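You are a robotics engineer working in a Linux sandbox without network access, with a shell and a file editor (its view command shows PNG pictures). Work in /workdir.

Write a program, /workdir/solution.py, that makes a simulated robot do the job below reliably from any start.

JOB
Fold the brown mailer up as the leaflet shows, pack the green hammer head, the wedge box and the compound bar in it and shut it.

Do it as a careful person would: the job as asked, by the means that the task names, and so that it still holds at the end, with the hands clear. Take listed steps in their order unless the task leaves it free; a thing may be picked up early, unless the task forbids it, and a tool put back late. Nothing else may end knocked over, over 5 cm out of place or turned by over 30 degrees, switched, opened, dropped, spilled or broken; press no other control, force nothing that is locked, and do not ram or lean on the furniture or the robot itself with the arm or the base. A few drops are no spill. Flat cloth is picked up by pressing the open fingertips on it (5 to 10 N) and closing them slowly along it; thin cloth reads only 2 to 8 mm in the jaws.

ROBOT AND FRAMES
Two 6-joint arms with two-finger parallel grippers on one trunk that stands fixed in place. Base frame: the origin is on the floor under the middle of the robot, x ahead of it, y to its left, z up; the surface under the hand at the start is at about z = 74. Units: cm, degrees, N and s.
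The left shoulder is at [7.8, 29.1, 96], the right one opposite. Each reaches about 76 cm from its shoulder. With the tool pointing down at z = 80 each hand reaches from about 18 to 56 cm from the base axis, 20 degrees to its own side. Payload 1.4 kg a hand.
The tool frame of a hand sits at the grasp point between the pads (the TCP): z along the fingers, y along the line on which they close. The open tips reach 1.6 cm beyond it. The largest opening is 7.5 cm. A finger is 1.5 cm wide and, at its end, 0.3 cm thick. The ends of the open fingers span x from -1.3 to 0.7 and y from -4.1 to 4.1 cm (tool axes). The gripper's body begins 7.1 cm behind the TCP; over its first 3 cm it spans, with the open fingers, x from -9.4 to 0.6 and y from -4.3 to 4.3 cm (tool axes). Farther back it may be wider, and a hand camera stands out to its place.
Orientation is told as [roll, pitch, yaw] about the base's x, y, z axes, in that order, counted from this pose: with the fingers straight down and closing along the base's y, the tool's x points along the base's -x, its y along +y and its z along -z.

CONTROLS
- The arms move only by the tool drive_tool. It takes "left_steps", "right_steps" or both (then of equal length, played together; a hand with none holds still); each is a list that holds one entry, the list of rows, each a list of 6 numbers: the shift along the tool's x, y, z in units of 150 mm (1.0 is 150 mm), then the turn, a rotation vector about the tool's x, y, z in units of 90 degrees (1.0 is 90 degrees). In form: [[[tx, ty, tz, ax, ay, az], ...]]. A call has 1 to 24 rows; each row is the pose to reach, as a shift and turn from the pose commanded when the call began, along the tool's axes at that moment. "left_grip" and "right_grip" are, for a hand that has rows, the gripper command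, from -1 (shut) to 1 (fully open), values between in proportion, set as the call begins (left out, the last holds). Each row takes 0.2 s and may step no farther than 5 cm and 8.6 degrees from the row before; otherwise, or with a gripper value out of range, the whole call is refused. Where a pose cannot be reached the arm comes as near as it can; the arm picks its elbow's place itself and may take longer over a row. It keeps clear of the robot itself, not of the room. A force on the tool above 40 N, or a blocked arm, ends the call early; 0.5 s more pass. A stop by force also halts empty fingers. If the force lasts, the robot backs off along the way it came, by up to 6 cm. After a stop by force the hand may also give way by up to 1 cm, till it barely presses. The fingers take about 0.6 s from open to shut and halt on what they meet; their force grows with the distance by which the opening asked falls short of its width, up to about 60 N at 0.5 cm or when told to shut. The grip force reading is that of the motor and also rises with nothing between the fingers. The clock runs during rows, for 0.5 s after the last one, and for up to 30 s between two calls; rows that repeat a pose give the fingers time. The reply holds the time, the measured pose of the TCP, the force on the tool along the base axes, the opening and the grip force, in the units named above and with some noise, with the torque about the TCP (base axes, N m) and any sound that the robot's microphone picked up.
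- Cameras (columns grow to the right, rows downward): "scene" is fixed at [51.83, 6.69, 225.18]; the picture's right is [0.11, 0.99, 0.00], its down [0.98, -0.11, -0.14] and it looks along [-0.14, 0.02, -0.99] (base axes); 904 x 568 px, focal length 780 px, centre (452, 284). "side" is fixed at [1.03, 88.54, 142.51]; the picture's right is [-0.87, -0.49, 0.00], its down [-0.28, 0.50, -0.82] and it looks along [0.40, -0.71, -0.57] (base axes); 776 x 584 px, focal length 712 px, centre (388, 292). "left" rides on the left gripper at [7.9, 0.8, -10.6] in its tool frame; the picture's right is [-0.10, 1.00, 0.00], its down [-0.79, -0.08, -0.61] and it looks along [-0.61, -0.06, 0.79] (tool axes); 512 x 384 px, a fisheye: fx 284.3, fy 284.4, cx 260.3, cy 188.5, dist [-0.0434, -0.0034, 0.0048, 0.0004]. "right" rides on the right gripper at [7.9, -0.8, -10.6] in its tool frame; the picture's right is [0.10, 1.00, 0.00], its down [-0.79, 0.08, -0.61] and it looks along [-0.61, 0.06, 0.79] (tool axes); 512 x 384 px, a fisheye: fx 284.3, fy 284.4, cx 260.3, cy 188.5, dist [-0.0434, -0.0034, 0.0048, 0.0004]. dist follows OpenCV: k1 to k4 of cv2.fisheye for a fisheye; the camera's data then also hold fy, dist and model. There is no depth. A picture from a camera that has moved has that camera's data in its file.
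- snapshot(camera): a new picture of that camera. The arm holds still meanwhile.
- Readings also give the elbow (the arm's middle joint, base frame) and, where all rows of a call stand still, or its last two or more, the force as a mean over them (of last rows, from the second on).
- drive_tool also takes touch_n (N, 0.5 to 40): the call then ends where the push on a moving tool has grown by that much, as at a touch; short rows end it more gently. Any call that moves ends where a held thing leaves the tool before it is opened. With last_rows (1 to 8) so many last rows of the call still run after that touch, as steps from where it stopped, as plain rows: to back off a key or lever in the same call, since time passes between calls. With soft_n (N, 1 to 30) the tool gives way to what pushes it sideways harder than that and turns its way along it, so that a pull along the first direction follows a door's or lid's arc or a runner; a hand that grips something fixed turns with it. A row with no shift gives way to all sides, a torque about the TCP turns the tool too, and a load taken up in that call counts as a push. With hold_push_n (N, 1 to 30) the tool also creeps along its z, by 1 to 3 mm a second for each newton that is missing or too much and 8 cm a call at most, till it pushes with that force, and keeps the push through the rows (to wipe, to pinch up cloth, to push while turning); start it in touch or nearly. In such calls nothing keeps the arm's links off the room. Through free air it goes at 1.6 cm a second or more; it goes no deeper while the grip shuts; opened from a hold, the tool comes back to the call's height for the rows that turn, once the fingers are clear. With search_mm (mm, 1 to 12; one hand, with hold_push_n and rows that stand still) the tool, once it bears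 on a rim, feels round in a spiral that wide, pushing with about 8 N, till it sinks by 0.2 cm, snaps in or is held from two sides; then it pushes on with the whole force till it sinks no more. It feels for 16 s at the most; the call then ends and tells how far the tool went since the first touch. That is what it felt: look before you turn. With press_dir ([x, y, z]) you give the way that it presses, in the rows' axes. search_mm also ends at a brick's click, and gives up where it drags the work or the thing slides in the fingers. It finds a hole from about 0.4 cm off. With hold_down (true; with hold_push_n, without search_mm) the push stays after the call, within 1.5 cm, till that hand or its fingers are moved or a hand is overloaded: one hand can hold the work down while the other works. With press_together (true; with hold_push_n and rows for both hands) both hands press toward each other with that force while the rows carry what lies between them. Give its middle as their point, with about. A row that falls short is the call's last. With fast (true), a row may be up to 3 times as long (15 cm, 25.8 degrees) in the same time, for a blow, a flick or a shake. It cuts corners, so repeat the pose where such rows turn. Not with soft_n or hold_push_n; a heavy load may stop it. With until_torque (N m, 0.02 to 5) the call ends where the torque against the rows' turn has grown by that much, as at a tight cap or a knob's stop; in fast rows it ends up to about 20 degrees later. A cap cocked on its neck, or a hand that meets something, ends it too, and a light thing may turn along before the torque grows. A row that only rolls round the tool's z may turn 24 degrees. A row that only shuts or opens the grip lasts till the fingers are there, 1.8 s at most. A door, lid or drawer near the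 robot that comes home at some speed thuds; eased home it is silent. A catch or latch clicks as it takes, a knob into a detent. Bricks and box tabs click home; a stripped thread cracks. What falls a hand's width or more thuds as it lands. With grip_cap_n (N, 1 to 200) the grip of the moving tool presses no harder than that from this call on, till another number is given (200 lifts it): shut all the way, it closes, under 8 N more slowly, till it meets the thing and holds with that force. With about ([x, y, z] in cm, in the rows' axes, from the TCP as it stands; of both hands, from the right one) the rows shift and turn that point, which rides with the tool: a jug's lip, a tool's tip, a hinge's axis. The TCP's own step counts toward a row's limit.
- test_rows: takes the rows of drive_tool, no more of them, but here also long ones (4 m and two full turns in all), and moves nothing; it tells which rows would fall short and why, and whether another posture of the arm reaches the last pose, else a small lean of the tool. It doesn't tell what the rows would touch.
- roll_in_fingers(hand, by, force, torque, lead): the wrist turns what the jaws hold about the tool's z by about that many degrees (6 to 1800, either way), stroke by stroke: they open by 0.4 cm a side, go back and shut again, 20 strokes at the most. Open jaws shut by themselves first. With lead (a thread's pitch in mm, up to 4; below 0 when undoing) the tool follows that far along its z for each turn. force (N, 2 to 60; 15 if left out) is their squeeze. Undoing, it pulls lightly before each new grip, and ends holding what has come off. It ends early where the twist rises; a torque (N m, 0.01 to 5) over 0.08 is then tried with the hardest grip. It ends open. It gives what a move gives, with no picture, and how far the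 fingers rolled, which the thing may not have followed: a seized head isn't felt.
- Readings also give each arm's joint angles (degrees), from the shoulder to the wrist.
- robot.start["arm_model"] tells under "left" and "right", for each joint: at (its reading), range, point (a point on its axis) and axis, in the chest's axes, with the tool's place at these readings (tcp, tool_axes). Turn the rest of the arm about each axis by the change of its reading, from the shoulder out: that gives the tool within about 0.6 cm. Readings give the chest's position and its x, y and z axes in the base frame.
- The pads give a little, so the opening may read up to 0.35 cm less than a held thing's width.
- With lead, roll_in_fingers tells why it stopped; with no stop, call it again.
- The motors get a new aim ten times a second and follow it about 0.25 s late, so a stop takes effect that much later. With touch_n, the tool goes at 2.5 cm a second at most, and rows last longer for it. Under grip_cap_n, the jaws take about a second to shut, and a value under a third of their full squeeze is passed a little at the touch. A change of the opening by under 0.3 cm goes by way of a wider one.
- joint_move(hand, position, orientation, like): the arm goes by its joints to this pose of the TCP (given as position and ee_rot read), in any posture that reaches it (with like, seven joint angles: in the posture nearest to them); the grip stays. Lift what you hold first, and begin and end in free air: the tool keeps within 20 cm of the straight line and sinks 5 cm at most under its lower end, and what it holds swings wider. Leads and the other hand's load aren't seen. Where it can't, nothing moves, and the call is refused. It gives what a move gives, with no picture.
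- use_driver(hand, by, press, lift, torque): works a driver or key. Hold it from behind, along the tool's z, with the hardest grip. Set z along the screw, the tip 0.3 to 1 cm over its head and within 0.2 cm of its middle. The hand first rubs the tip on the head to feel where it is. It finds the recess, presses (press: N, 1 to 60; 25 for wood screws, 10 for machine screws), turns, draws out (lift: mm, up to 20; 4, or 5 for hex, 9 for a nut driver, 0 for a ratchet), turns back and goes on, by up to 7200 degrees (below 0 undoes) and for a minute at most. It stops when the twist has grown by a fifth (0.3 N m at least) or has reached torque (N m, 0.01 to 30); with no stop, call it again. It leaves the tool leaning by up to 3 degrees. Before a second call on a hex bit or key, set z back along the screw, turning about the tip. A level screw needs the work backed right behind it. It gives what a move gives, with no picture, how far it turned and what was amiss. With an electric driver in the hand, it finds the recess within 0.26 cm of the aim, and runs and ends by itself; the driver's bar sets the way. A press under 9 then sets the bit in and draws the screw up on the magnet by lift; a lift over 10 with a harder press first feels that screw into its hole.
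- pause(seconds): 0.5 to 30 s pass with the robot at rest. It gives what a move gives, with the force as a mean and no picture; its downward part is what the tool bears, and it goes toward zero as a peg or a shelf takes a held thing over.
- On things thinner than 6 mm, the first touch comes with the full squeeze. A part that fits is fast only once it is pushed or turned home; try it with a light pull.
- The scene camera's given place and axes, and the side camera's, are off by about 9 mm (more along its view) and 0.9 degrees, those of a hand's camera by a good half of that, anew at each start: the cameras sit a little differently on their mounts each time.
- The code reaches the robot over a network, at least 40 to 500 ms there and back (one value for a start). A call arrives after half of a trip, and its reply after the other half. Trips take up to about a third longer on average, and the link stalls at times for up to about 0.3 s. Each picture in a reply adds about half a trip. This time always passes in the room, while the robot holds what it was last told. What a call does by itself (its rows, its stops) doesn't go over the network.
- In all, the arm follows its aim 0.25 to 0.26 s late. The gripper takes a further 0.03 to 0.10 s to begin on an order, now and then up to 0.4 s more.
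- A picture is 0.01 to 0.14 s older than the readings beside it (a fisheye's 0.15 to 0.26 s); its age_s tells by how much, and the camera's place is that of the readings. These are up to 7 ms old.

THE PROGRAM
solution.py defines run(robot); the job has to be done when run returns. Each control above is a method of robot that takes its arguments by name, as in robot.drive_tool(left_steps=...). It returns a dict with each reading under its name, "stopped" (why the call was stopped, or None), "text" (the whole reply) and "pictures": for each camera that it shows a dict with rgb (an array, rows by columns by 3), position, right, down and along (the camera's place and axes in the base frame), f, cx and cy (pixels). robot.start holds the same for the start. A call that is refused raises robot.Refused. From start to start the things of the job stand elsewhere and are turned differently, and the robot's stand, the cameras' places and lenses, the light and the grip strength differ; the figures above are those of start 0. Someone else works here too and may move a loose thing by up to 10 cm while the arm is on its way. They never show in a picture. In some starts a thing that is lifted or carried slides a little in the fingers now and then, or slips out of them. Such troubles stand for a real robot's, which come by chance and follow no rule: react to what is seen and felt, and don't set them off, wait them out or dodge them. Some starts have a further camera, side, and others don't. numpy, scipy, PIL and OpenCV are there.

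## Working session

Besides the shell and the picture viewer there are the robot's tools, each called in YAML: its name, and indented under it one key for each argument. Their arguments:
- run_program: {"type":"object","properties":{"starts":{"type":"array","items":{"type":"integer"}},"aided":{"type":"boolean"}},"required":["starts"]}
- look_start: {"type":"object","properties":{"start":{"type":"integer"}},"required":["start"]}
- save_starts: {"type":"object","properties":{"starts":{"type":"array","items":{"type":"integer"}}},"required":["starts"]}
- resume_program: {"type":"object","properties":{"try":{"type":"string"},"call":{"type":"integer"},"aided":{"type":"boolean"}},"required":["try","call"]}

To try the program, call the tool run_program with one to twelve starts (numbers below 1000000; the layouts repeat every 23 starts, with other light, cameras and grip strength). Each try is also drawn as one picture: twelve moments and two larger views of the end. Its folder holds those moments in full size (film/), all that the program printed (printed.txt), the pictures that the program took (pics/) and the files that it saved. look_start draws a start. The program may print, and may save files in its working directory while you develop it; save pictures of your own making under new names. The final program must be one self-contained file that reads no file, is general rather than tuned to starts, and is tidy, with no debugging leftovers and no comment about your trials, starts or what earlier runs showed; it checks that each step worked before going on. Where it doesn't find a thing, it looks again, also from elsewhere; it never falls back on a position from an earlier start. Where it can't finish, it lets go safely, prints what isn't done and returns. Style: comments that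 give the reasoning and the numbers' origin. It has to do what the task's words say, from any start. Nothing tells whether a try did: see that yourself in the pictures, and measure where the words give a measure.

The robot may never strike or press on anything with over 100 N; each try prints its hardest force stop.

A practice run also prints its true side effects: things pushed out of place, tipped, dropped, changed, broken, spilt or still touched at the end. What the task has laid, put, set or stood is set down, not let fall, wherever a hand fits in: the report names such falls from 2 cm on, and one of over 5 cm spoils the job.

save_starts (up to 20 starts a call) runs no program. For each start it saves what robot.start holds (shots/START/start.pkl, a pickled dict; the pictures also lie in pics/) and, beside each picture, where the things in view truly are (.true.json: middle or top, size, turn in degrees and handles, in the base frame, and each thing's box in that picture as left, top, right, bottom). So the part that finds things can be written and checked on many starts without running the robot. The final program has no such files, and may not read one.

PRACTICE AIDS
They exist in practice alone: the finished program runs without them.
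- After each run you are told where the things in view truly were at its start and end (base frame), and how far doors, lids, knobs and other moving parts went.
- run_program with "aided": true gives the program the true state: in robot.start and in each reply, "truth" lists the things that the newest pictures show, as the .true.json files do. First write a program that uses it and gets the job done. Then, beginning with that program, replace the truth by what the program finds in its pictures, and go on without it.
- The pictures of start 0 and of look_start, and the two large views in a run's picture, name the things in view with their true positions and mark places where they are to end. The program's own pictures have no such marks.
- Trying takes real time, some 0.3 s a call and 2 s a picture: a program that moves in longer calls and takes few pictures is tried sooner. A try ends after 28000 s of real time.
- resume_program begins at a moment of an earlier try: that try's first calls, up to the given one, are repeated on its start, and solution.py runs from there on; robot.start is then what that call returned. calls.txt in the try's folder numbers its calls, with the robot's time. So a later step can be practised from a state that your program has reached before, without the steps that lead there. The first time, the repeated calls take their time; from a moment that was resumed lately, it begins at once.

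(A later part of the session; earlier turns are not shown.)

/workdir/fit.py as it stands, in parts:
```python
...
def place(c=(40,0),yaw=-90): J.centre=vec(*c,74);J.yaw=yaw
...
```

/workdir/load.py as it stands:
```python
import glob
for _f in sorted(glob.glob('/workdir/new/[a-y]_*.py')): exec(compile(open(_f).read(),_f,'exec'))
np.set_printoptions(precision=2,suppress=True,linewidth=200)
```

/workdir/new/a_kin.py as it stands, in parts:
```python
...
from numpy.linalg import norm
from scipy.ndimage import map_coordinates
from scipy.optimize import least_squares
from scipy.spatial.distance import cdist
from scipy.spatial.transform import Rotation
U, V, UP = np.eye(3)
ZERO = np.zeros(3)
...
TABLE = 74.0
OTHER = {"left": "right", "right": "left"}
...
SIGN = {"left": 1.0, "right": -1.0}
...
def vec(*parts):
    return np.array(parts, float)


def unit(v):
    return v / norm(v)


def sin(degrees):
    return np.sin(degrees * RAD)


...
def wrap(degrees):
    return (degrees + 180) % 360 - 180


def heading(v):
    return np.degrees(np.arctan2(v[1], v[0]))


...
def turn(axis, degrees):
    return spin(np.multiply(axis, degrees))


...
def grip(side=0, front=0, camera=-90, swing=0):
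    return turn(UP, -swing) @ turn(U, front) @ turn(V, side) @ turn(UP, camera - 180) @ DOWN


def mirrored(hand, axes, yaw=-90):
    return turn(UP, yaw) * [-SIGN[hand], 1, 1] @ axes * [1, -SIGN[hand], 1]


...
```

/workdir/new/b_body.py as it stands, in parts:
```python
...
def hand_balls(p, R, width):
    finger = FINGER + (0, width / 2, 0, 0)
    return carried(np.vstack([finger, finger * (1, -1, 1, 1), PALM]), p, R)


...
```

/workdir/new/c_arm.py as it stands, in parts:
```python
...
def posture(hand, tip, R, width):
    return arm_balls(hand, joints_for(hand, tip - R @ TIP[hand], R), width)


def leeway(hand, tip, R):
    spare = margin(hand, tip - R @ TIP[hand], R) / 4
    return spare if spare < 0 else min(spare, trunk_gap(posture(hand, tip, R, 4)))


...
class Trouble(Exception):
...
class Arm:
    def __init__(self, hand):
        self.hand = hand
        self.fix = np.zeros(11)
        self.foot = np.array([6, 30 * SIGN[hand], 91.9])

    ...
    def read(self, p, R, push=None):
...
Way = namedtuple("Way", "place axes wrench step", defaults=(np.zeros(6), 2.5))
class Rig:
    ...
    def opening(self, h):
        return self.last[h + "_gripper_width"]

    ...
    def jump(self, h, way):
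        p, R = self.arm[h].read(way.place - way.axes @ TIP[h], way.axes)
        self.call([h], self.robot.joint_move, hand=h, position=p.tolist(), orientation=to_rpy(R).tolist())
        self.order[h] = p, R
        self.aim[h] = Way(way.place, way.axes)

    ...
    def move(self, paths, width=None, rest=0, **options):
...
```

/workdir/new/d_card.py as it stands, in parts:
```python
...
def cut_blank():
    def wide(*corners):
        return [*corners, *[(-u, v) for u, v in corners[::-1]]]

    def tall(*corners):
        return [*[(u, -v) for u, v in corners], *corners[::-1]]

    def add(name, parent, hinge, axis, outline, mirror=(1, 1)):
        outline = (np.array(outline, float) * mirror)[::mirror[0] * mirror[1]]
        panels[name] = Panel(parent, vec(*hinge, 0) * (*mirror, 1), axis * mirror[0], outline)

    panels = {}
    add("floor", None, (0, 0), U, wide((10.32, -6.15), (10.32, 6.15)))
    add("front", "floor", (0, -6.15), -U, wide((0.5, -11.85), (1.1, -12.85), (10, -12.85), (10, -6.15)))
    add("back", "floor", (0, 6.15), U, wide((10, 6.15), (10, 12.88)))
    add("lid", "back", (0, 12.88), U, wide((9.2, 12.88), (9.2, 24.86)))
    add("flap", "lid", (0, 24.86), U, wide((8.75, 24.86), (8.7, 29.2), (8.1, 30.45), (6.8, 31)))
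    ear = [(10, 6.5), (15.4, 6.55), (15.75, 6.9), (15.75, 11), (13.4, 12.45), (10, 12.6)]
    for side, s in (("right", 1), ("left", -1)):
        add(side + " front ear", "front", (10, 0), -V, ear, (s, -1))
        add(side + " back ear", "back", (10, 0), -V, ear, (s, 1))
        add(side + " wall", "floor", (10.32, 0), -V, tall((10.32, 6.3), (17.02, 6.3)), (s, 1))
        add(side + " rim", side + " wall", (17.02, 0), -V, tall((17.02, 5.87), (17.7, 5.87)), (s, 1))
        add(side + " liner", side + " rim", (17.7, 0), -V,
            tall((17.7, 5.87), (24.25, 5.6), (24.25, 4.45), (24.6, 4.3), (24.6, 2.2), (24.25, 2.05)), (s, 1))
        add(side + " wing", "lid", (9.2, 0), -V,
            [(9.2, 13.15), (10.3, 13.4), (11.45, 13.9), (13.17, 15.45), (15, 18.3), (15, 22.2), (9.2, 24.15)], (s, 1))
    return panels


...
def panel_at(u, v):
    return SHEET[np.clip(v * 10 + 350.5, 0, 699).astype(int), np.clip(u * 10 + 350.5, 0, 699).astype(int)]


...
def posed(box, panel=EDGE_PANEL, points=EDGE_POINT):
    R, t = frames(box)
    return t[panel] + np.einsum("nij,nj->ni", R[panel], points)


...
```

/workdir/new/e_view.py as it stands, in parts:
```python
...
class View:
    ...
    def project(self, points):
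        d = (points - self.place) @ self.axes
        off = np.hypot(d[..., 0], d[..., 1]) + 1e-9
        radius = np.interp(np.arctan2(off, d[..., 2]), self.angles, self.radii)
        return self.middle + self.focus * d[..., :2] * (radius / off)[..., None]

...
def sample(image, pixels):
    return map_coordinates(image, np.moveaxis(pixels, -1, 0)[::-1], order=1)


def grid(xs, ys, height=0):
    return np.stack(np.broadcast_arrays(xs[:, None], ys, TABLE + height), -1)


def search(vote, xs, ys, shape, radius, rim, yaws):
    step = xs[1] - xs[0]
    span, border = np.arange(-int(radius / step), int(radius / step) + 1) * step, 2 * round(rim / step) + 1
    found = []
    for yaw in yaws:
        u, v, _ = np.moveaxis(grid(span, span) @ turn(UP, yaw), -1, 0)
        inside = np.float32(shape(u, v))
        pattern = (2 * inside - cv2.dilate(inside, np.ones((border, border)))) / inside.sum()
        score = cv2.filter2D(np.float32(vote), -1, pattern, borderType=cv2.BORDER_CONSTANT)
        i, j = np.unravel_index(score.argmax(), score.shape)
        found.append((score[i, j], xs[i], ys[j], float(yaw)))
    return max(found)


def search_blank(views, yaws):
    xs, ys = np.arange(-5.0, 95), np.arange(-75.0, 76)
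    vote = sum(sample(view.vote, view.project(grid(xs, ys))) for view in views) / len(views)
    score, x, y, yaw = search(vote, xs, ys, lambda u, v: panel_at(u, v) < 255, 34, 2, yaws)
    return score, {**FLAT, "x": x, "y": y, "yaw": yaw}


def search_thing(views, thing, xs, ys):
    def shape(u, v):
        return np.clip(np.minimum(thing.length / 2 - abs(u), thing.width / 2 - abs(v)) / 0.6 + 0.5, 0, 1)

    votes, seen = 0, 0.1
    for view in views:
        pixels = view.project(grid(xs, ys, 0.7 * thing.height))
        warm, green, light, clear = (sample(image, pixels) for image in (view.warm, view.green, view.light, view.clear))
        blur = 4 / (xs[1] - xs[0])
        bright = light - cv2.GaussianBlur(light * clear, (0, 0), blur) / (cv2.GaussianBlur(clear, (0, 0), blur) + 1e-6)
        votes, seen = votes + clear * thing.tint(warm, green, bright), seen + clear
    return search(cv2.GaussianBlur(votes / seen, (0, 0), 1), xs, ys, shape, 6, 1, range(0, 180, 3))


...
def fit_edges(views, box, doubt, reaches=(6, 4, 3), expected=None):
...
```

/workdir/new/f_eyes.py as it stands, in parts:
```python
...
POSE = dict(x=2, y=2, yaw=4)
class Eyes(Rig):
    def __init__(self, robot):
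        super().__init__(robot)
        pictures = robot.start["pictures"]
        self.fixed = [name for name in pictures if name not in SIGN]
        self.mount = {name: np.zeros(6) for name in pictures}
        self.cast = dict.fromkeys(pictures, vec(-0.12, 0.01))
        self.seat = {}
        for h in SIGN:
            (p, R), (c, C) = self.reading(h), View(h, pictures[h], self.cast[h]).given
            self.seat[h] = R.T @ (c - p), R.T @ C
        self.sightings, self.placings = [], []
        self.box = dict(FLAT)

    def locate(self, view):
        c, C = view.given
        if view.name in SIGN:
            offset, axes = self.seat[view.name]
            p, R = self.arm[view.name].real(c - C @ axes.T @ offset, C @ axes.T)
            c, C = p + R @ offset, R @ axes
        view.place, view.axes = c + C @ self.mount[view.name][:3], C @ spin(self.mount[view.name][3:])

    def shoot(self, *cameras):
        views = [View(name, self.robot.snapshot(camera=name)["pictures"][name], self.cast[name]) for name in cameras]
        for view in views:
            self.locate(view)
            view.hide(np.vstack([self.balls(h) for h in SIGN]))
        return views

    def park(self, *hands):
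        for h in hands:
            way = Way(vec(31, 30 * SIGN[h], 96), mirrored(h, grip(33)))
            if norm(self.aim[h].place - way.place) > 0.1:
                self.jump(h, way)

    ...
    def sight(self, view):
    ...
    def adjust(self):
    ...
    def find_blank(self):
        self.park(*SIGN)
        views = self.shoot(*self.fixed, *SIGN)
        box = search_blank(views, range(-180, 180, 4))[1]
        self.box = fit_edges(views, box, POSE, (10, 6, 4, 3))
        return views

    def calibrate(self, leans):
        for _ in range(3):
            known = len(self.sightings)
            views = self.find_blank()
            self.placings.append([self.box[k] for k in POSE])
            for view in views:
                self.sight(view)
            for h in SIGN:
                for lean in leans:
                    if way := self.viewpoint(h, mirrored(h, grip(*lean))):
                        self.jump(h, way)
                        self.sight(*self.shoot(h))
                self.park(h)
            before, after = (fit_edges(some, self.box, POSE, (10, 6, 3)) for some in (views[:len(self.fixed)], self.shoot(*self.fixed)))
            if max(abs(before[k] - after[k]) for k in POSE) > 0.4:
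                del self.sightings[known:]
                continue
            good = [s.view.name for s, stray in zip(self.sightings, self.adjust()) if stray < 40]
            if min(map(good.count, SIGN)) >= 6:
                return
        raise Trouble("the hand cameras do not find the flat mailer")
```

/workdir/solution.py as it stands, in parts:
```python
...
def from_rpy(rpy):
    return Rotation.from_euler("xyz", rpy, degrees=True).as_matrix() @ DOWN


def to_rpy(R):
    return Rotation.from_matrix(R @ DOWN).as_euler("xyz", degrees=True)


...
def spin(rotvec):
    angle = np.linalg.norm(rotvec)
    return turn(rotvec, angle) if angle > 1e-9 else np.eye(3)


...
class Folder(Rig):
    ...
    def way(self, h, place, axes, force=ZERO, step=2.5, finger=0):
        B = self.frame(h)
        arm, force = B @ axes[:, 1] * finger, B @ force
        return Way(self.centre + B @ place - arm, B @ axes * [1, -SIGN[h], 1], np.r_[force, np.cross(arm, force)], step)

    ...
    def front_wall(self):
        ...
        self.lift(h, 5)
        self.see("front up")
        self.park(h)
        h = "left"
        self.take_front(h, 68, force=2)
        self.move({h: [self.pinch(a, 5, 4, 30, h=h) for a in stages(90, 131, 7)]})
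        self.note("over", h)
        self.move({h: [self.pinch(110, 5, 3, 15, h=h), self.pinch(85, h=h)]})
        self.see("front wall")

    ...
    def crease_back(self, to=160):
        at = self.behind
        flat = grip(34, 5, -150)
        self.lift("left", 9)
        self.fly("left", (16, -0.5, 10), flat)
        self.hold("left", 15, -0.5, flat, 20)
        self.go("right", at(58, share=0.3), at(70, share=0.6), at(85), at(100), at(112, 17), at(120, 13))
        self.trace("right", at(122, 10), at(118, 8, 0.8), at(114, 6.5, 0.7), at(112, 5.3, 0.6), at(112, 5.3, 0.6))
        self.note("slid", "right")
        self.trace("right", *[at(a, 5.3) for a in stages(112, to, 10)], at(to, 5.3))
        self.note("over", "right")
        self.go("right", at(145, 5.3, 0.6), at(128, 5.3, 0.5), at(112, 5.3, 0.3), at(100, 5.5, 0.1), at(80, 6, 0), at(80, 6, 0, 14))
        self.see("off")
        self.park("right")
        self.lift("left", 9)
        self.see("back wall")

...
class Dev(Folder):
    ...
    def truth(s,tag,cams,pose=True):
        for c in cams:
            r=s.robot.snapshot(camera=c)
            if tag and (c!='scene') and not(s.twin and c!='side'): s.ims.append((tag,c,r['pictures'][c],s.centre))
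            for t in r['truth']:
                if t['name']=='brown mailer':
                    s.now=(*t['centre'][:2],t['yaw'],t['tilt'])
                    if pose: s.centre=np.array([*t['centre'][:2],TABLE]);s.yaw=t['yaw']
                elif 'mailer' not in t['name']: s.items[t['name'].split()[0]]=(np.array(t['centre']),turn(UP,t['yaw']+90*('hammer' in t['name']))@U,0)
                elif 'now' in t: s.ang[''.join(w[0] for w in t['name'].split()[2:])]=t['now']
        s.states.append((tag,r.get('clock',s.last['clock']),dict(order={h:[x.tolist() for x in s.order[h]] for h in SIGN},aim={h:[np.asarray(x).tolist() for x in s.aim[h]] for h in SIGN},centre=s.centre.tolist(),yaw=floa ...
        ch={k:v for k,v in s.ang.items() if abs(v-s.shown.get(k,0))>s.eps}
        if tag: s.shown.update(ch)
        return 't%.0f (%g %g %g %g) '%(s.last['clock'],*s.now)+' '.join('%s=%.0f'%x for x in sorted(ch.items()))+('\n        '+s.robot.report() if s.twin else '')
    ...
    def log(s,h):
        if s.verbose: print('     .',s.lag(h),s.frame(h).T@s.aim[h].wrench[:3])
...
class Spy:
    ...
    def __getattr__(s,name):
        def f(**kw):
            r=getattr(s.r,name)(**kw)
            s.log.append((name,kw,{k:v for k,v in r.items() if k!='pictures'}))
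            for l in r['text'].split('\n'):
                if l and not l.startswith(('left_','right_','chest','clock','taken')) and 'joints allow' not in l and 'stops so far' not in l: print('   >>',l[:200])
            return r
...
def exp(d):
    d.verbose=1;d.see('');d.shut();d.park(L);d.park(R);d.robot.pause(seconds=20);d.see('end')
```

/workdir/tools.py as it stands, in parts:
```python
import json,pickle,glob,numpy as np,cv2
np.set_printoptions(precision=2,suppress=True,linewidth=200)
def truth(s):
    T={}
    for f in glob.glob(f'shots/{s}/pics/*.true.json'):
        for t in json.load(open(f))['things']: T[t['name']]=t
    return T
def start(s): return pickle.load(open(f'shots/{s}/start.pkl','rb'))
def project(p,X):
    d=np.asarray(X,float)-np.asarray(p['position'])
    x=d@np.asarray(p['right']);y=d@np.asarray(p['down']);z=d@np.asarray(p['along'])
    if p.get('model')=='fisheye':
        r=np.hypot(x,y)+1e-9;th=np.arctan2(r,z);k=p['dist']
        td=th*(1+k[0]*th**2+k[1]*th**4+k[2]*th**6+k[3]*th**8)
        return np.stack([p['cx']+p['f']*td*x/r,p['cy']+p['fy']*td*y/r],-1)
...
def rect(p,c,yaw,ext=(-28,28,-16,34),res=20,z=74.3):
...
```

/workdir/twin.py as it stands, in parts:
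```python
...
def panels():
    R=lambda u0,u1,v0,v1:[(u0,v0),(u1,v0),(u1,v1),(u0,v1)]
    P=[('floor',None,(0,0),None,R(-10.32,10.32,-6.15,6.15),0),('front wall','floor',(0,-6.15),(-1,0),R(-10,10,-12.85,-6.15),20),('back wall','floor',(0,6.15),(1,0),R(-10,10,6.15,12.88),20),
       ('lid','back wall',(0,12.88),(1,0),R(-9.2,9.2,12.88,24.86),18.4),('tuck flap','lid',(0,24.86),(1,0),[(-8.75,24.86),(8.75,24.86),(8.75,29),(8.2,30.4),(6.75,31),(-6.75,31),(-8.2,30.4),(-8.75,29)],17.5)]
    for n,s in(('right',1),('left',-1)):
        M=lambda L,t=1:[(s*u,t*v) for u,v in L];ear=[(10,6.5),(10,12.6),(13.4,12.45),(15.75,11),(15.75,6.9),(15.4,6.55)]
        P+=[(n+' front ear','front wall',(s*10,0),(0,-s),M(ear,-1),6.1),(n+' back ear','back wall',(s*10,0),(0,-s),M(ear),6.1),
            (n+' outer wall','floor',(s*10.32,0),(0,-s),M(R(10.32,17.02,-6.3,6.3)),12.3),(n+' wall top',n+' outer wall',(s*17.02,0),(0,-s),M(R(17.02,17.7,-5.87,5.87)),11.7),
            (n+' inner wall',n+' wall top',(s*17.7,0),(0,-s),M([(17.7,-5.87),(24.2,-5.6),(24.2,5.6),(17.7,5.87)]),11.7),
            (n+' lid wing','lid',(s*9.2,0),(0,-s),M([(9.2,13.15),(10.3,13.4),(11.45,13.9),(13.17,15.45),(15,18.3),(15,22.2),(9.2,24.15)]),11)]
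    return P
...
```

```bash
cd /workdir; cat > new/g_layout.py <<'E'


Thing = namedtuple("Thing", "length width height slot tint")
THINGS = {"green hammer head": Thing(7.2, 2.2, 2.2, -4.9, lambda warm, green, bright: (green > 0.28) & (warm < 0.7)),
          "wedge box": Thing(6, 4, 1.8, -0.3, lambda warm, green, bright: warm > 1.05),
          "compound bar": Thing(7.5, 3.2, 1.8, 4.7, lambda warm, green, bright: (abs(warm - 0.28) < 0.2) & (bright > 0.05))}
Grasp = namedtuple("Grasp", "hand spot twist pitch roll")
SPOTS = [vec(s * u, v, CARD) for s in (1, -1) for u, v in ((21, 0), (14, 0), (12.5, 9.5), (12.5, -9.5), (3, -10), (5, 0), (3, 12), (3, 20), (11, 20), (4, 27))]


def bearing(h, spot):
    return heading(spot - FOOT[h])


def clasp(grasp, up=0, back=0, step=2.5):
    h, spot, twist, pitch, roll = grasp
    R = turn(UP, bearing(h, spot) + twist - 90) @ turn(V, roll) @ grip(0, pitch)
    return Way(spot + (up + 0.4 + 2.5 * abs(sin(roll))) * UP - back * R[:, 2], R, step=step)


def poke(h, spot):
    lean = np.clip((norm((spot - FOOT[h])[:2]) - 40) * 1.6, 0, 45)
    return turn(UP, bearing(h, spot) - 90) @ grip(0, lean, -90 + SIGN[h] * np.interp(spot[0], [24, 34], [-45, 0]))


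class Arranger(Eyes):
    def survey(self):
        views = [sighting.view for sighting in self.sightings]
        self.things = {}
        for name in THINGS:
            self.seek(name, views)
        cells, seen, bare = grid(XS, YS), 0, 0
        for view in views:
            pixels = view.project(cells)
            clear = sample(view.clear, pixels)
            seen, bare = seen + clear, bare + clear * (sample(view.warm, pixels) < 0.12)
        bare = ndimage.binary_opening(bare > 0.3 * seen + 0.2, np.ones((4, 4)))
        under = (cells - self.centre) @ turn(UP, self.box["yaw"])
        covered = ndimage.binary_dilation(panel_at(under[..., 0], under[..., 1]) < 255, iterations=2)
        for spot, _ in self.things.values():
            covered |= norm(cells - spot, axis=2) < 6.5
        patches = ndimage.label(bare | covered)[0]
        bare &= patches == np.bincount(patches[bare]).argmax()
        table = cv2.fillConvexPoly(np.uint8(bare), cv2.convexHull(cv2.findNonZero(np.uint8(bare))), 1) > 0
        self.edge = XS[table[:, abs(YS) < 20].all(1)].min()
        self.brink = cells[ndimage.binary_dilation(table) & ~table]
        self.obstacles = cells[ndimage.binary_opening(table & ~bare & ~covered & (seen > 0.5) & (XS[:, None] > self.edge + 4), np.ones((5, 5)))]

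    def clearance(self, points):
        return cdist(points[:, :2], self.obstacles[:, :2]).min(initial=99)

    def seek(self, name, views=()):
        views = list(views)
        for h, x, y in [(None, 0, 0), *((h, x, y * SIGN[h]) for x, y in ((34, 42), (50, 28), (34, 8)) for h in SIGN)]:
            if h:
                self.jump(h, Way(vec(x, y, 97), mirrored(h, grip(0, x / 2 - 12))))
                views = self.shoot(h)
                self.park(h)
            elif not views:
                self.park(*SIGN)
                views = self.shoot(*self.fixed, *SIGN)
            score, x, y, yaw = search_thing(views, THINGS[name], np.arange(10, 80, 0.4), np.arange(-68, 68, 0.4))
            self.note("seek", name, h, score, x, y, yaw)
            if score > 0.33:
                self.things[name] = vec(x, y, TABLE), yaw
                return
        raise Trouble(f"the {name} is nowhere to be seen")

    def best_grasp(self, spot, yaw, pitches):
        best, top = None, -np.inf
        for h, end, pitch, roll in product(SIGN, (0, 180), pitches, (0, -8, 8, -16, 16, -24, 24)):
            grasp = Grasp(h, spot, wrap(yaw + end - bearing(h, spot)), pitch, roll)
            room = min(leeway(h, *way[:2]) for way in (clasp(grasp), clasp(grasp, 4), clasp(grasp, back=9)))
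            worth = min(room, 4) - abs(roll) / 4 - abs(pitch - 22) / 30 - abs(grasp.twist) / 100 + SIGN[h] * spot[1] / 2
            if room > 1.2 and worth > top and self.clearance(hand_balls(*clasp(grasp)[:2], 7)) > 2:
                best, top = grasp, worth
        return best

    def holds(self, h, name):
        return -0.6 < self.opening(h) - THINGS[name].width < 0.45

    def pick(self, name, pitches):
        thing, span = THINGS[name], np.arange(-15, 15, 0.25)
        for _ in range(4):
            spot, yaw = self.things[name]
            if not (grasp := self.best_grasp(spot, yaw, pitches)):
                raise Trouble(f"no hand can take the {name} as it lies")
            h = grasp.hand
            self.park(OTHER[h])
            self.jump(h, clasp(grasp, back=9))
            self.move({h: []}, width=7.5, rest=1)
            score, x, y, turned = search_thing(self.shoot(h), thing, spot[0] + span, spot[1] + span)
            self.note("close", name, score, x, y, turned, grasp)
            if score < 0.4:
                self.seek(name)
                continue
            self.things[name] = vec(x, y, TABLE), turned
            change = wrap(2 * (turned - yaw)) / 2
            if norm((x, y) - spot[:2]) < 1.5 and abs(change) < 12:
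                grasp = grasp._replace(spot=vec(x, y, TABLE), twist=grasp.twist + change)
                self.move({h: [clasp(grasp, 2.8)]}, width=thing.width + 2.6)
                self.move({h: [clasp(grasp, step=0.6)]})
                self.move({h: []}, width=0, rest=5, grip_cap_n=40)
                self.note("got", self.opening(h))
                if not self.holds(h, name) and not grasp.roll:
                    raise Trouble(f"the fingers closed to {self.opening(h)} cm on the {name}")
                return grasp
        raise Trouble(f"the {name} is not where it was seen")

    def put(self, h, name, way):
        self.move({h: [way._replace(step=0.6)]})
        kept = self.holds(h, name)
        self.move({h: []}, width=THINGS[name].width + 1.2, rest=2, grip_cap_n=200)
        self.move({h: [Way(way.place + 9 * UP, way.axes)]})
        if not kept:
            raise Trouble(f"the {name} left the fingers")

    def aside(self, name):
        spot, yaw = self.things[name]
        grasp = self.best_grasp(spot, yaw, [25])
        return abs(spot[1]) > 41.5 and grasp and not grasp.roll

    def set_aside(self, name):
        def worth(spot):
            crowd = min(norm(spot - other) for key, (other, _) in self.things.items() if key != name)
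            room = min(crowd - 10, cdist([spot], self.brink).min() - 5, self.clearance(spot[None]) - 9,
                       cdist([spot], posed(self.box)).min() - 6, leeway(h, *clasp(goal._replace(spot=spot))[:2]) - 2)
            return 10 * min(room, 0) - abs(abs(spot[1]) - 46) - abs(spot[0] - 40) / 3

        grasp = self.pick(name, (-25, -10, 5, 15, 25, 33, 40))
        h, goal = grasp.hand, grasp._replace(twist=0, roll=0)
        goal = goal._replace(spot=max(grid(np.arange(38.0, 58), SIGN[h] * np.arange(43.0, 54)).reshape(-1, 3), key=worth))
        course = [clasp(Grasp(h, *(a + (b - a) * t for a, b in zip(grasp[1:], goal[1:]))), 3.3) for t in np.linspace(0, 1, 7)]
        self.move({h: course})
        self.things[name] = goal.spot, bearing(h, goal.spot)
        self.put(h, name, clasp(goal))

    def course(self, first, last, step=10):
        count = int(max(abs(last[2] - first[2]) / step, norm((last - first)[:2]) * 3 / step)) + 2
        return np.linspace(first, last, count)

    def stroke(self, goal):
        def ways(h, spot, poses):
            places = [vec(x, y, TABLE) + turn(UP, yaw) @ spot for x, y, yaw in poses]
            return [Way(place, poke(h, place), step=1.5) for place in places]

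        now = vec(*(self.box[k] for k in POSE))
        for share in vec(1, 0.6, 0.3) / np.ceil(abs(goal[2] - now[2]) / 60 + 1e-6):
            poses = self.course(now, now + share * (goal - now))
            usable = {h: [(spot, [posture(h, *way[:2], 0) for way in path]) for spot in SPOTS
                          for path in [ways(h, spot, poses[[0, len(poses) // 2, -1]])]
                          if all(way.place[0] > self.edge + 3 and leeway(h, way.place + z * UP, way.axes) > 1.5 for way in path for z in (0, 6))]
                      for h in SIGN}
            pairs = [(min(4, *map(gap, a, b), self.clearance(np.vstack(a + b)[::5]) - 2), norm(p - q), p, q) for (p, a), (q, b) in product(*usable.values())]
            pairs = [pair for pair in pairs if pair[0] > 2 and pair[1] > 14]
            if pairs:
                break
        else:
            raise Trouble("the hands cannot reach the mailer to slide it")
        paths = {h: ways(h, spot, poses) for h, spot in zip(SIGN, max(pairs, key=lambda pair: pair[0] + pair[1] / 15)[2:])}
        self.park(*SIGN)
        for h, path in paths.items():
            self.jump(h, Way(path[0].place + 6 * UP, path[0].axes))
        self.move({h: [Way(path[0].place + UP, path[0].axes), path[0]._replace(step=0.4), path[0]._replace(wrench=np.r_[-4 * UP, ZERO])]
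                   for h, path in paths.items()}, width=0)
        self.move({h: [way._replace(wrench=np.r_[2.5 * unit(pull) - 5 * UP, ZERO]) for way, pull in zip(path, np.gradient([way.place for way in path], axis=0))]
                   for h, path in paths.items()})
        self.move({h: [path[-1], Way(path[-1].place + 6 * UP, path[-1].axes)] for h, path in paths.items()})
        self.find_blank()
        self.note("stroke", poses[-1])

    def lay_out(self, goal):
        def worth(stops):
            poses = np.vstack([self.course(a, b) for a, b in zip([now, *stops], stops)])
            room = min(self.clearance(EDGE_POINT[::6] @ turn(UP, yaw).T + (x, y, 0)) for x, y, yaw in poses[1:])
            return min(room, 4) - 0.4 * len(stops) - (abs(np.diff(poses, axis=0)) @ (0.02, 0.02, 0.01)).sum()

        now, routes = vec(*(self.box[k] for k in POSE)), []
        for by in (goal[2] - now[2]) % 360 - vec(0, 360):
            end = vec(*goal[:2], now[2] + by)
            routes.append([end])
            for x, y in product(max(34, self.edge + 13) + vec(0, 4), (-4, -9)):
                routes += [[vec(x, y, now[2]), end], [vec(x, y, now[2]), vec(x, y, end[2]), end]]
        route = max(routes, key=worth)
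        self.note("route", route, worth(route))
        for stop in route:
            for _ in range(8):
                now += vec(*(self.box[k] for k in POSE[:2]), 0) if False else 0
                self.box["yaw"] = now[2] = now[2] + wrap(self.box["yaw"] - now[2])
                if norm(self.centre[:2] - stop[:2]) < 1.6 and abs(now[2] - stop[2]) < 5:
                    break
                self.stroke(stop)
            else:
                raise Trouble("the mailer does not follow the fingertips")
E
sed -i '/if False else 0/d' new/g_layout.py
python3 - <<'E'
s=open('new/a_kin.py').read()
s=s.replace('from scipy.ndimage import map_coordinates\nfrom scipy.optimize import least_squares\n','from scipy import ndimage\n')
s=s.replace('Q_LOW =','FOOT = {hand: np.array([6, 30 * s, 91.9]) for hand, s in SIGN.items()}\nQ_LOW =')
open('new/a_kin.py','w').write(s)
s=open('new/c_arm.py').read()
s=s.replace('        self.foot = np.array([6, 30 * SIGN[hand], 91.9])','        self.foot = FOOT[hand]')
open('new/c_arm.py','w').write(s)
s=open('new/e_view.py').read()
s=s.replace('return map_coordinates','return ndimage.map_coordinates').replace('    xs, ys = np.arange(-5.0, 95), np.arange(-75.0, 76)\n','').replace('view.project(grid(xs, ys))) for','view.project(grid(XS, YS))) for').replace('search(vote, xs, ys, lambda','search(vote, XS, YS, lambda')
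s=s.replace('Match = ','XS, YS = np.arange(-5.0, 95), np.arange(-75.0, 76)\nMatch = ',1)
open('new/e_view.py','w').write(s)
s=open('new/f_eyes.py').read()
s=s.replace('''    def locate(self''','''    @property
    def centre(self):
        return vec(self.box["x"], self.box["y"], TABLE)

    def locate(self''')
s=s.replace('''            good = [s.view.name for s, stray in zip(self.sightings, self.adjust()) if stray < 40]
''','''            good = [s.view.name for s, stray in zip(self.sightings, self.adjust()) if stray < 40]
            self.note("calibrated", len(self.sightings), *map(good.count, self.mount))
''')
open('new/f_eyes.py','w').write(s)
E
cat > dev2.py <<'E'


import pickle, traceback
np.set_printoptions(precision=1, suppress=True, linewidth=200, legacy='1.25')
LONG = {'front wall': 'front', 'back wall': 'back', 'lid': 'lid', 'tuck flap': 'flap'}
for _s in SIGN:
    LONG.update({f'{_s} {a}': f'{_s} {b}' for a, b in (('front ear', 'front ear'), ('back ear', 'back ear'), ('outer wall', 'wall'), ('wall top', 'rim'), ('inner wall', 'liner'), ('lid wing', 'wing'))})
def brief(n): return n[:2] if ' ' not in n else n[0].upper() + {'wall': 'w', 'rim': 'r', 'liner': 'l', 'wing': 'g', 'front ear': 'fe', 'back ear': 'be'}[n.split(' ', 1)[1]]
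class Spy:
    def __init__(s, robot): s.r = robot; s.start = robot.start; s.Refused = robot.Refused; s.log = []; s.true = dict(FLAT); s.items = {}; s.pics = []; s.fresh = set()
    def __getattr__(s, name):
        def f(**kw):
            try: r = getattr(s.r, name)(**kw)
            except s.Refused as e: print('   REFUSED', name, str(e)[:200]); raise
            s.log.append((name, kw, {k: v for k, v in r.items() if k != 'pictures'}))
            for l in r['text'].split('\n'):
                if l and not l.startswith(('left_', 'right_', 'chest', 'clock', 'taken')) and 'joints allow' not in l and 'stops so far' not in l: print('   >>', l[:160])
            if name == 'snapshot':
                s.pics.append(r['pictures'][kw['camera']])
                for t in r.get('truth', ()):
                    if t['name'] == 'brown mailer': s.true.update(x=t['centre'][0], y=t['centre'][1], z=t['centre'][2] - 74.1, yaw=t['yaw'], tilt=t['tilt']); s.fresh.add('x')
                    elif 'mailer' not in t['name']: s.items[t['name']] = (*t['centre'], t['yaw'], t['tilt'])
                    elif 'now' in t and t['name'][13:] in LONG: s.true[LONG[t['name'][13:]]] = t['now']; s.fresh.add(LONG[t['name'][13:]])
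            return r
        return f
class Dev(BASE):
    def __init__(s, robot):
        super().__init__(robot); s.shots = []; s.shown = {}; s.states = []
    def shoot(s, *cameras):
        s.robot.fresh = set(); views = super().shoot(*cameras)
        pics = [{**p, 'rgb': cv2.imencode('.png', np.asarray(p['rgb'], np.uint8))[1]} for p in s.robot.pics[-len(cameras):]] if KEEP else [{**p, 'rgb': None} for p in s.robot.pics[-len(cameras):]]
        s.robot.pics = []
        s.shots.append(dict(tag='/'.join(f.name for f in traceback.extract_stack()[-5:-1]), clock=s.last['clock'], call=len(s.robot.log), cams=cameras, pics=pics, poses=[(v.place, v.axes, v.cast) for v in views],
                            balls=np.vstack([s.balls(h) for h in SIGN]), box=dict(s.box), true=dict(s.robot.true), fresh=s.robot.fresh, items=dict(s.robot.items)))
        return views
    def note(s, *a):
        T = s.robot.true; ch = {k: T[k] for k in NAMES[1:] if abs(T[k] - s.shown.get(k, 0)) > 2}; s.shown.update(ch)
        print(' ', *[round(x, 2) if isinstance(x, float) else x for x in a], '| t%.0f box %.1f %.1f %.0f true %g %g %g' % (s.last['clock'], *[b[k] for b in (s.box, T) for k in POSE]), *['%s=%.0f' % (brief(k), v) for k, v in ch.items()])
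    def save(s):
        pickle.dump(dict(shots=s.shots, states=s.states, **{k: getattr(s, k, None) for k in ('placings', 'mount', 'cast', 'obstacles', 'brink', 'edge', 'things')}, fix={h: s.arm[h].fix for h in SIGN}), open('shots.pkl', 'wb'))
KEEP = False
def run(robot):
    spy = Spy(robot); d = Dev(spy)
    try: exp(d)
    except Exception as e: print('FAIL', repr(e)[:200], [(f.name, f.lineno) for f in traceback.extract_tb(e.__traceback__)][2:])
    finally: d.save(); pickle.dump(spy.log, open('log.pkl', 'wb'))
E
cat > mk.py <<'E'
import sys,glob
open('solution.py','w').write(''.join(open(f).read() for f in sorted(glob.glob('new/[a-y]_*.py')))+'\nBASE=%s\n'%sys.argv[1]+open('dev2.py').read()+'\nL,R="left","right"\ndef exp(d):\n    %s\n'%sys.argv[2])
E
cat > /tmp/c.py <<'E'
from tools import *
import time
exec(open('load.py').read())
for s in range(26):
    class Rb: 
        start=start(s)
        def snapshot(r,camera): return r.start
    e=Arranger(Rb());e.note=lambda *a:0
    v=e.shoot('scene','side','left','right');e.box=fit_edges(v[:2],search_blank(v,range(-180,180,4))[1],POSE);e.placings.append([e.box[k] for k in POSE])
    for x in v: e.sight(x)
    e.adjust();v=e.shoot('scene','side','left','right');T=truth(s);print(s,[x.view.name for x in e.sightings],end=' ')
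    for n,t in THINGS.items():
        t0=time.time();sc,x,y,yaw=search_thing(v,t,np.arange(10,80,.4),np.arange(-68,68,.4));c=T[n]['centre']
        print('| %.2f %.1f %.0f'%(sc,np.hypot(x-c[0],y-c[1]),wrap(2*(yaw-T[n]['yaw']-90*('hammer' in n)))/2),end=' ')
        e.obstacles=np.zeros((0,3));g=e.best_grasp(vec(*c[:2],74),T[n]['yaw']+90*('hammer' in n),(-25,-10,5,15,25,33,40));print(g and (g.hand[0],round(g.twist),g.pitch,g.roll),end=' ')
    print('%.1fs'%(time.time()-t0))
E
python3 - < /tmp/c.py; ls runs/048_start18 runs/048_start18/pics | head -20; head -5 runs/048_start18/calls.txt; df -h . | tail -1
```

```text
0 ['scene', 'side', 'left', 'right'] | 0.39 0.6 1 ('l', -6, -10, 0) | 0.56 1.4 -2 ('r', -89, 15, 0) | 0.61 0.6 0 ('r', -47, 25, 0) 0.3s
1 ['scene', 'side', 'left', 'right'] | 0.46 0.2 0 ('l', 90, 15, 0) | 0.66 0.3 6 ('r', -89, 15, 0) | 0.58 0.2 4 ('r', 16, 25, 0) 0.3s
2 ['scene', 'side', 'left', 'right'] | 0.45 1.3 -3 ('l', 64, 25, 0) | 0.62 0.9 -1 ('r', -16, 15, 0) | 0.59 52.1 1 ('r', 67, 25, 0) 0.3s
3 ['scene', 'side', 'left', 'right'] | 0.50 0.2 1 ('l', 35, -25, 0) | 0.51 0.3 -25 ('r', 9, -25, 0) | 0.58 40.4 69 ('r', 2, 25, 0) 0.3s
4 ['scene', 'side', 'left', 'right'] | 0.42 0.0 3 ('l', 68, 25, 0) | 0.40 0.6 -4 ('r', -23, 5, 0) | 0.58 0.1 0 ('r', -22, 25, 0) 0.3s
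5 ['scene', 'side', 'left', 'right'] | 0.48 0.3 -1 ('l', -83, 25, 0) | 0.61 0.5 -2 ('r', -62, 25, 0) | 0.57 0.8 3 ('r', -25, 25, 0) 0.3s
6 ['scene', 'side', 'left', 'right'] | 0.40 0.4 3 ('l', 34, 15, 0) | 0.65 0.9 0 ('r', -69, 25, 0) | 0.59 0.1 0 ('r', 1, 25, 0) 0.3s
7 ['scene', 'side', 'left', 'right'] | 0.38 0.4 -2 ('l', -55, 25, 0) | 0.34 2.8 -87 ('r', 29, -25, 0) | 0.57 0.3 0 ('r', 23, 25, 0) 0.3s
8 ['scene', 'side', 'left', 'right'] | 0.50 0.9 2 ('l', 67, 25, 0) | 0.65 0.6 0 ('r', 50, 5, 0) | 0.59 0.7 -1 ('r', -2, 25, 0) 0.3s
9 ['scene', 'side', 'left', 'right'] | 0.47 0.5 5 ('l', 65, 25, 0) | 0.57 0.8 -3 ('r', -24, 25, 0) | 0.61 1.1 -4 ('r', 28, 15, 0) 0.3s
10 ['scene', 'side', 'left', 'right'] | 0.35 0.4 -4 ('l', -87, 25, 0) | 0.64 0.5 2 ('r', 65, 25, 0) | 0.61 112.3 15 ('r', -11, 40, 0) 0.2s
11 ['scene', 'side', 'left', 'right'] | 0.44 0.7 -4 ('l', 77, 25, 0) | 0.57 0.6 -10 ('r', -51, 15, 0) | 0.61 97.2 -19 ('r', -82, 25, 16) 0.3s
12 ['side', 'left', 'right'] | 0.35 0.6 -17 ('l', 0, 25, 0) | 0.53 0.9 1 ('r', -7, 25, 0) | 0.51 38.5 -20 ('r', 22, 25, 0) 0.3s
13 ['scene', 'side', 'left', 'right'] | 0.40 1.1 -12 ('l', -74, 25, 0) | 0.48 0.8 -1 ('r', -6, 25, 0) | 0.58 1.0 -2 ('r', 3, 25, 0) 0.2s
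14 ['scene', 'side', 'left', 'right'] | 0.48 0.2 2 ('l', 54, 25, 0) | 0.62 0.4 -3 ('r', 15, -10, 0) | 0.60 80.2 -24 ('r', 36, 25, 0) 0.3s
15 ['scene', 'side', 'left', 'right'] | 0.36 0.8 -17 ('l', -6, -25, 0) | 0.59 1.2 -4 ('r', -38, 25, 0) | 0.62 0.8 1 ('r', -61, 15, 0) 0.3s
16 ['scene', 'side', 'left', 'right'] | 0.37 0.4 -26 ('l', -63, 25, 0) | 0.42 0.1 0 ('r', -49, 25, 0) | 0.58 107.7 -39 ('r', -30, 25, 0) 0.3s
17 ['side', 'left', 'right'] | 0.45 1.2 0 ('l', 73, 25, 0) | 0.64 0.5 0 ('r', -60, 25, 0) | 0.61 0.5 -2 ('r', -13, -25, 0) 0.3s
18 ['scene', 'side', 'left', 'right'] | 0.48 0.6 3 ('l', 68, 25, 0) | 0.62 0.2 -2 ('r', -54, 25, 0) | 0.61 0.4 4 ('r', 7, -10, 0) 0.3s
19 ['scene', 'side', 'left', 'right'] | 0.35 0.5 11 ('l', -41, 25, 0) | 0.62 0.8 -2 ('r', -75, 25, 0) | 0.60 0.6 -2 ('r', -18, 15, 0) 0.3s
20 ['scene', 'side', 'left', 'right'] | 0.43 0.6 3 ('l', -60, -10, 0) | 0.53 0.4 4 ('r', 20, 25, 0) | 0.58 47.3 20 ('r', 70, 25, 0) 0.3s
21 ['scene', 'side', 'left', 'right'] | 0.38 0.6 -3 ('l', -5, 25, 0) | 0.62 0.4 4 ('r', 25, 15, 0) | 0.51 0.3 2 ('r', 65, 25, 0) 0.3s
22 ['scene', 'side', 'left', 'right'] | 0.41 0.6 5 ('l', 35, 25, 0) | 0.42 0.2 0 ('r', 20, -10, 0) | 0.57 0.9 -2 ('r', 7, 25, 0) 0.3s
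23 ['scene', 'side', 'left', 'right'] | 0.45 0.2 1 ('l', -6, -10, 0) | 0.60 0.4 -2 ('r', -89, 15, 0) | 0.60 0.5 0 ('r', -47, 25, 0) 0.3s
24 ['scene', 'side', 'left', 'right'] | 0.45 1.3 3 ('l', 90, 15, 0) | 0.56 0.8 0 ('r', -89, 15, 0) | 0.57 0.4 1 ('r', 16, 25, 0) 0.3s
25 ['scene', 'side', 'left', 'right'] | 0.50 0.0 -3 ('l', 64, 25, 0) | 0.65 0.8 -1 ('r', -16, 15, 0) | 0.57 0.5 1 ('r', 67, 25, 0) 0.3s
runs/048_start18:
calls.txt
film
film.png
ims.pkl
log.pkl
pics
printed.txt
solution.py
states.pkl

runs/048_start18/pics:
525_scene.json
525_scene.png
526_scene.json
526_scene.png
527_side.json
527_side.png
528_scene.json
528_scene.png
1 0.2 s snapshot
2 0.7 s snapshot
3 1.1 s snapshot
4 2.8 s joint_move
5 4.2 s joint_move
/dev/vda        252G  3.5G   78G   5% /
```

```bash
cd /workdir; python3 - <<'E'
s=open('new/e_view.py').read()
s=s.replace('''        pattern = (2 * inside - cv2.dilate(inside, np.ones((border, border)))) / inside.sum()
        score = cv2.filter2D(np.float32(vote), -1, pattern, borderType''','''        pattern = 2 * inside - cv2.dilate(inside, cv2.getStructuringElement(cv2.MORPH_ELLIPSE, (border, border)))
        score = cv2.filter2D(np.float32(vote), -1, pattern / (pattern * inside).sum(), borderType''')
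s=s.replace('def search_thing(views, thing, xs, ys):','def search_thing(views, thing, xs, ys, free):')
s=s.replace('''    return search(cv2.GaussianBlur(votes / seen, (0, 0), 1), xs''','''    vote = ndimage.grey_closing(votes / seen, round(1.3 / (xs[1] - xs[0]))) * sample(free, (grid(xs, ys) - (XS[0], YS[0], 0))[..., 1::-1])
    return search(cv2.GaussianBlur(vote, (0, 0), 1), xs''')
open('new/e_view.py','w').write(s)
s=open('new/g_layout.py').read()
s=s.replace('''        self.things = {}
        for name in THINGS:
            self.seek(name, views)
''','')
s=s.replace('''        for spot, _ in self.things.values():
            covered |= norm(cells - spot, axis=2) < 6.5
''','')
a=s.index('        self.obstacles = cells');b=s.index('    def clearance')
s=s[:a]+'''        taken = ndimage.binary_opening(~bare & ~covered & (seen > 0.5) & (XS[:, None] > self.edge + 12), np.ones((9, 9))) & table
        self.obstacles, self.free = cells[taken], np.float32(table & ~ndimage.binary_dilation(taken, iterations=3))
        self.things = {}
        for name in THINGS:
            self.seek(name, views)

'''+s[b:]
s=s.replace('np.arange(-68, 68, 0.4))','np.arange(-68, 68, 0.4), self.free)').replace('spot[1] + span)','spot[1] + span, self.free)').replace('score > 0.33','score > 0.5').replace('score < 0.4','score < 0.55')
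open('new/g_layout.py','w').write(s)
E
python3 mk.py Arranger "d.calibrate(LEANS);d.survey();print('edge',d.edge,len(d.obstacles))
    for n in THINGS:
        if not d.aside(n): d.set_aside(n);d.note('aside',n,d.things[n],d.robot.items.get(n))
    d.find_blank();d.lay_out(vec(max(38,d.edge+16),-3,-98));d.calibrate(LEANS[1::2])"
cat > fake.py <<'E'
"""kinematic smoke test: start pictures, ideal arms"""
from tools import *
import sys
g={};exec(open('solution.py').read(),g);globals().update({k:v for k,v in g.items() if k not in('__builtins__',)})
class Fake:
    class Refused(Exception):pass
    def __init__(s,n): s.start=start(n);s.r={k:v for k,v in s.start.items() if k!='pictures'};s.r['text']=''
    def snapshot(s,camera): return dict(text='',pictures=s.start['pictures'])
    def joint_move(s,hand,position,orientation): s.r[hand+'_position']=position;s.r[hand+'_ee_rot']=orientation;return dict(s.r)
    def drive_tool(s,**k):
        for h in SIGN:
            if h+'_steps' in k:
                r=np.array(k[h+'_steps'][0][-1]);R=from_rpy(s.r[h+'_ee_rot']);s.r[h+'_position']=s.r[h+'_position']+R@r[:3]*15;s.r[h+'_ee_rot']=to_rpy(R@spin(r[3:]*90))
        return dict(s.r)
for n in map(int,sys.argv[1:]):
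    d=Dev(Spy(Fake(n)));v=d.find_blank();d.placings.append([d.box[k] for k in POSE]);[d.sight(x) for x in v];d.adjust();d.survey();print(d.edge,len(d.obstacles));d.holds=lambda *a:True
    g['search_thing']=lambda v,t,xs,ys,f:(1,xs.mean(),ys.mean(),d.things[nm][1])
    for nm in THINGS:
        if not d.aside(nm): d.set_aside(nm);print(d.things[nm])
    def fb(): pass
    d.find_blank=fb;nt=d.note
    def note(*a):
        if a[0]=='stroke': d.box.update(zip(POSE,a[1]))
        nt(*a)
    d.note=note
    try: d.lay_out(vec(max(38,d.edge+16),-3,-98))
    except Trouble as e: print('TROUBLE',e)
E
timeout 500 python3 fake.py 0 1 2 3 4 9 10 11 12 16 17 21 2>&1 | cut -d'|' -f1 | grep -v "close\|got" | cut -c1-160
```

```text
  seek green hammer head None 0.5554242 30.0 43.6 24.0 
  seek wedge box None 0.57667994 34.4 -12.0 120.0 
  seek compound bar None 0.6665442 36.4 -34.8 117.0 
13.0 936
(array([40., 46., 74.]), 25.20112364547507)
(array([ 40., -46.,  74.]), -25.20112364547507)
(array([ 50., -46.,  74.]), -19.98310652189998)
  route [array([ 38.,  -3., -98.])] 2.23 
  stroke [ 38.  -3. -98.] 
Traceback (most recent call last):
  File "/workdir/fake.py", line 16, in <module>
    d=Dev(Spy(Fake(n)));v=d.find_blank();d.placings.append([d.box[k] for k in POSE]);[d.sight(x) for x in v];d.adjust();d.survey();print(d.edge,len(d.obstacles)
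                                                                                                                        ~~~~~~~~^^
  File "<string>", line 776, in survey
  File "<string>", line 791, in seek
  File "/workdir/fake.py", line 17, in <lambda>
    g['search_thing']=lambda v,t,xs,ys,f:(1,xs.mean(),ys.mean(),d.things[nm][1])
                                                                ~~~~~~~~^^^^
KeyError: 'compound bar'
```

```bash
cd /workdir; sed -i "s/    d=Dev(Spy(Fake(n)));/    g['search_thing']=search_thing;print('==',n);d=Dev(Spy(Fake(n)));/" fake.py; sed -i 's/round(x, 2) if isinstance(x, float)/round(float(x), 2) if isinstance(x, (float, np.floating))/' dev2.py; sed -i 's/score > 0.5:/score > 0.4:/; s/score < 0.55/score < 0.5/' new/g_layout.py; cat > /tmp/b.txt <<'E'
d.calibrate(LEANS);d.survey();print('edge',d.edge,len(d.obstacles))
    for n in THINGS:
        if not d.aside(n): d.set_aside(n);d.note('aside',n,d.things[n],d.robot.items.get(n))
    d.find_blank();d.lay_out(vec(max(38,d.edge+16),-3,-98));d.calibrate(LEANS[1::2])
E
python3 mk.py Arranger "$(cat /tmp/b.txt)"; for s in 1 2 3 4 9 10 11 12 16 17 21; do timeout 500 python3 fake.py $s 2>&1 | cut -d'|' -f1 | grep -v "close\|got\|seek" | cut -c1-160; done
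```

```text
== 1
23.0 2018
(array([40., 46., 74.]), 25.20112364547507)
(array([ 50., -46.,  74.]), -19.98310652189998)
  route [array([ 39.,  -3., -98.])] -1.38 
  stroke [ 43.1 -10.  -59.4] 
  stroke [ 39.  -3. -98.] 
== 2
12.0 1386
(array([ 57., -43.,  74.]), -14.300277449185588)
Traceback (most recent call last):
  File "/workdir/fake.py", line 19, in <module>
    if not d.aside(nm): d.set_aside(nm);print(d.things[nm])
                        ~~~~~~~~~~~^^^^
  File "<string>", line 859, in set_aside
  File "<string>", line 816, in pick
Trouble: no hand can take the compound bar as it lies
== 3
18.0 543
(array([40., 46., 74.]), 25.20112364547507)
Traceback (most recent call last):
  File "/workdir/fake.py", line 19, in <module>
    if not d.aside(nm): d.set_aside(nm);print(d.things[nm])
                        ~~~~~~~~~~~^^^^
  File "<string>", line 863, in set_aside
  File "<string>", line 298, in move
  File "<string>", line 288, in between
  File "<string>", line 229, in read
Trouble: the right arm's joints do not go to [-20.  70.  45.  92.  90.  -2.]
== 4
13.0 974
(array([40., 46., 74.]), 25.20112364547507)
(array([ 40., -46.,  74.]), -25.20112364547507)
(array([ 50., -46.,  74.]), -19.98310652189998)
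  route [array([ 38.,  -3., -98.])] 0.07 
  stroke [ 38.  -3. -98.] 
== 9
11.0 389
(array([ 40., -46.,  74.]), -25.20112364547507)
(array([ 50., -46.,  74.]), -19.98310652189998)
  route [array([ 38.,  -3., -98.])] 2.24 
  stroke [ 42.6   1.  -47.1] 
  stroke [ 38.  -3. -98.] 
== 10
26.0 869
(array([40., 46., 74.]), 25.20112364547507)
(array([ 40., -46.,  74.]), -25.20112364547507)
(array([ 50., -46.,  74.]), -19.98310652189998)
  route [array([ 42.,  -3., -98.])] 3.39 
  stroke [ 42.  -3. -98.] 
== 11
27.0 802
(array([ 38., -45.,  74.]), -25.114834886144564)
  route [array([ 43.,  -3., -98.])] 3.12 
  stroke [ 43.  -3. -98.] 
== 12
Traceback (most recent call last):
  File "/workdir/fake.py", line 16, in <module>
    g['search_thing']=search_thing;print('==',n);d=Dev(Spy(Fake(n)));v=d.find_blank();d.placings.append([d.box[k] for k in POSE]);[d.sight(x) for x in v];d.adju
                                                                                                                                                                
  File "<string>", line 776, in survey
Trouble: the wedge box is nowhere to be seen
== 16
22.0 1248
(array([40., 46., 74.]), 25.20112364547507)
(array([ 45., -46.,  74.]), -22.306205054907643)
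  route [array([ 38.,  -3., -98.])] 2.09 
  stroke [ 38.  -3. -98.] 
== 17
19.0 803
(array([ 40., -46.,  74.]), -25.20112364547507)
Traceback (most recent call last):
  File "/workdir/fake.py", line 19, in <module>
    if not d.aside(nm): d.set_aside(nm);print(d.things[nm])
                        ~~~~~~~~~~~^^^^
  File "<string>", line 863, in set_aside
  File "<string>", line 298, in move
  File "<string>", line 288, in between
  File "<string>", line 229, in read
Trouble: the right arm's joints do not go to [-32.  68.  51.  88.  89.  -0.]
== 21
21.0 1215
(array([54., 45., 74.]), 17.35402463626132)
Traceback (most recent call last):
  File "/workdir/fake.py", line 19, in <module>
    if not d.aside(nm): d.set_aside(nm);print(d.things[nm])
                        ~~~~~~~~~~~^^^^
  File "<string>", line 865, in set_aside
  File "<string>", line 843, in put
  File "<string>", line 298, in move
  File "<string>", line 288, in between
  File "<string>", line 229, in read
Trouble: the left arm's joints do not go to [-21.  63.  52.  90.  90.   3.]
```

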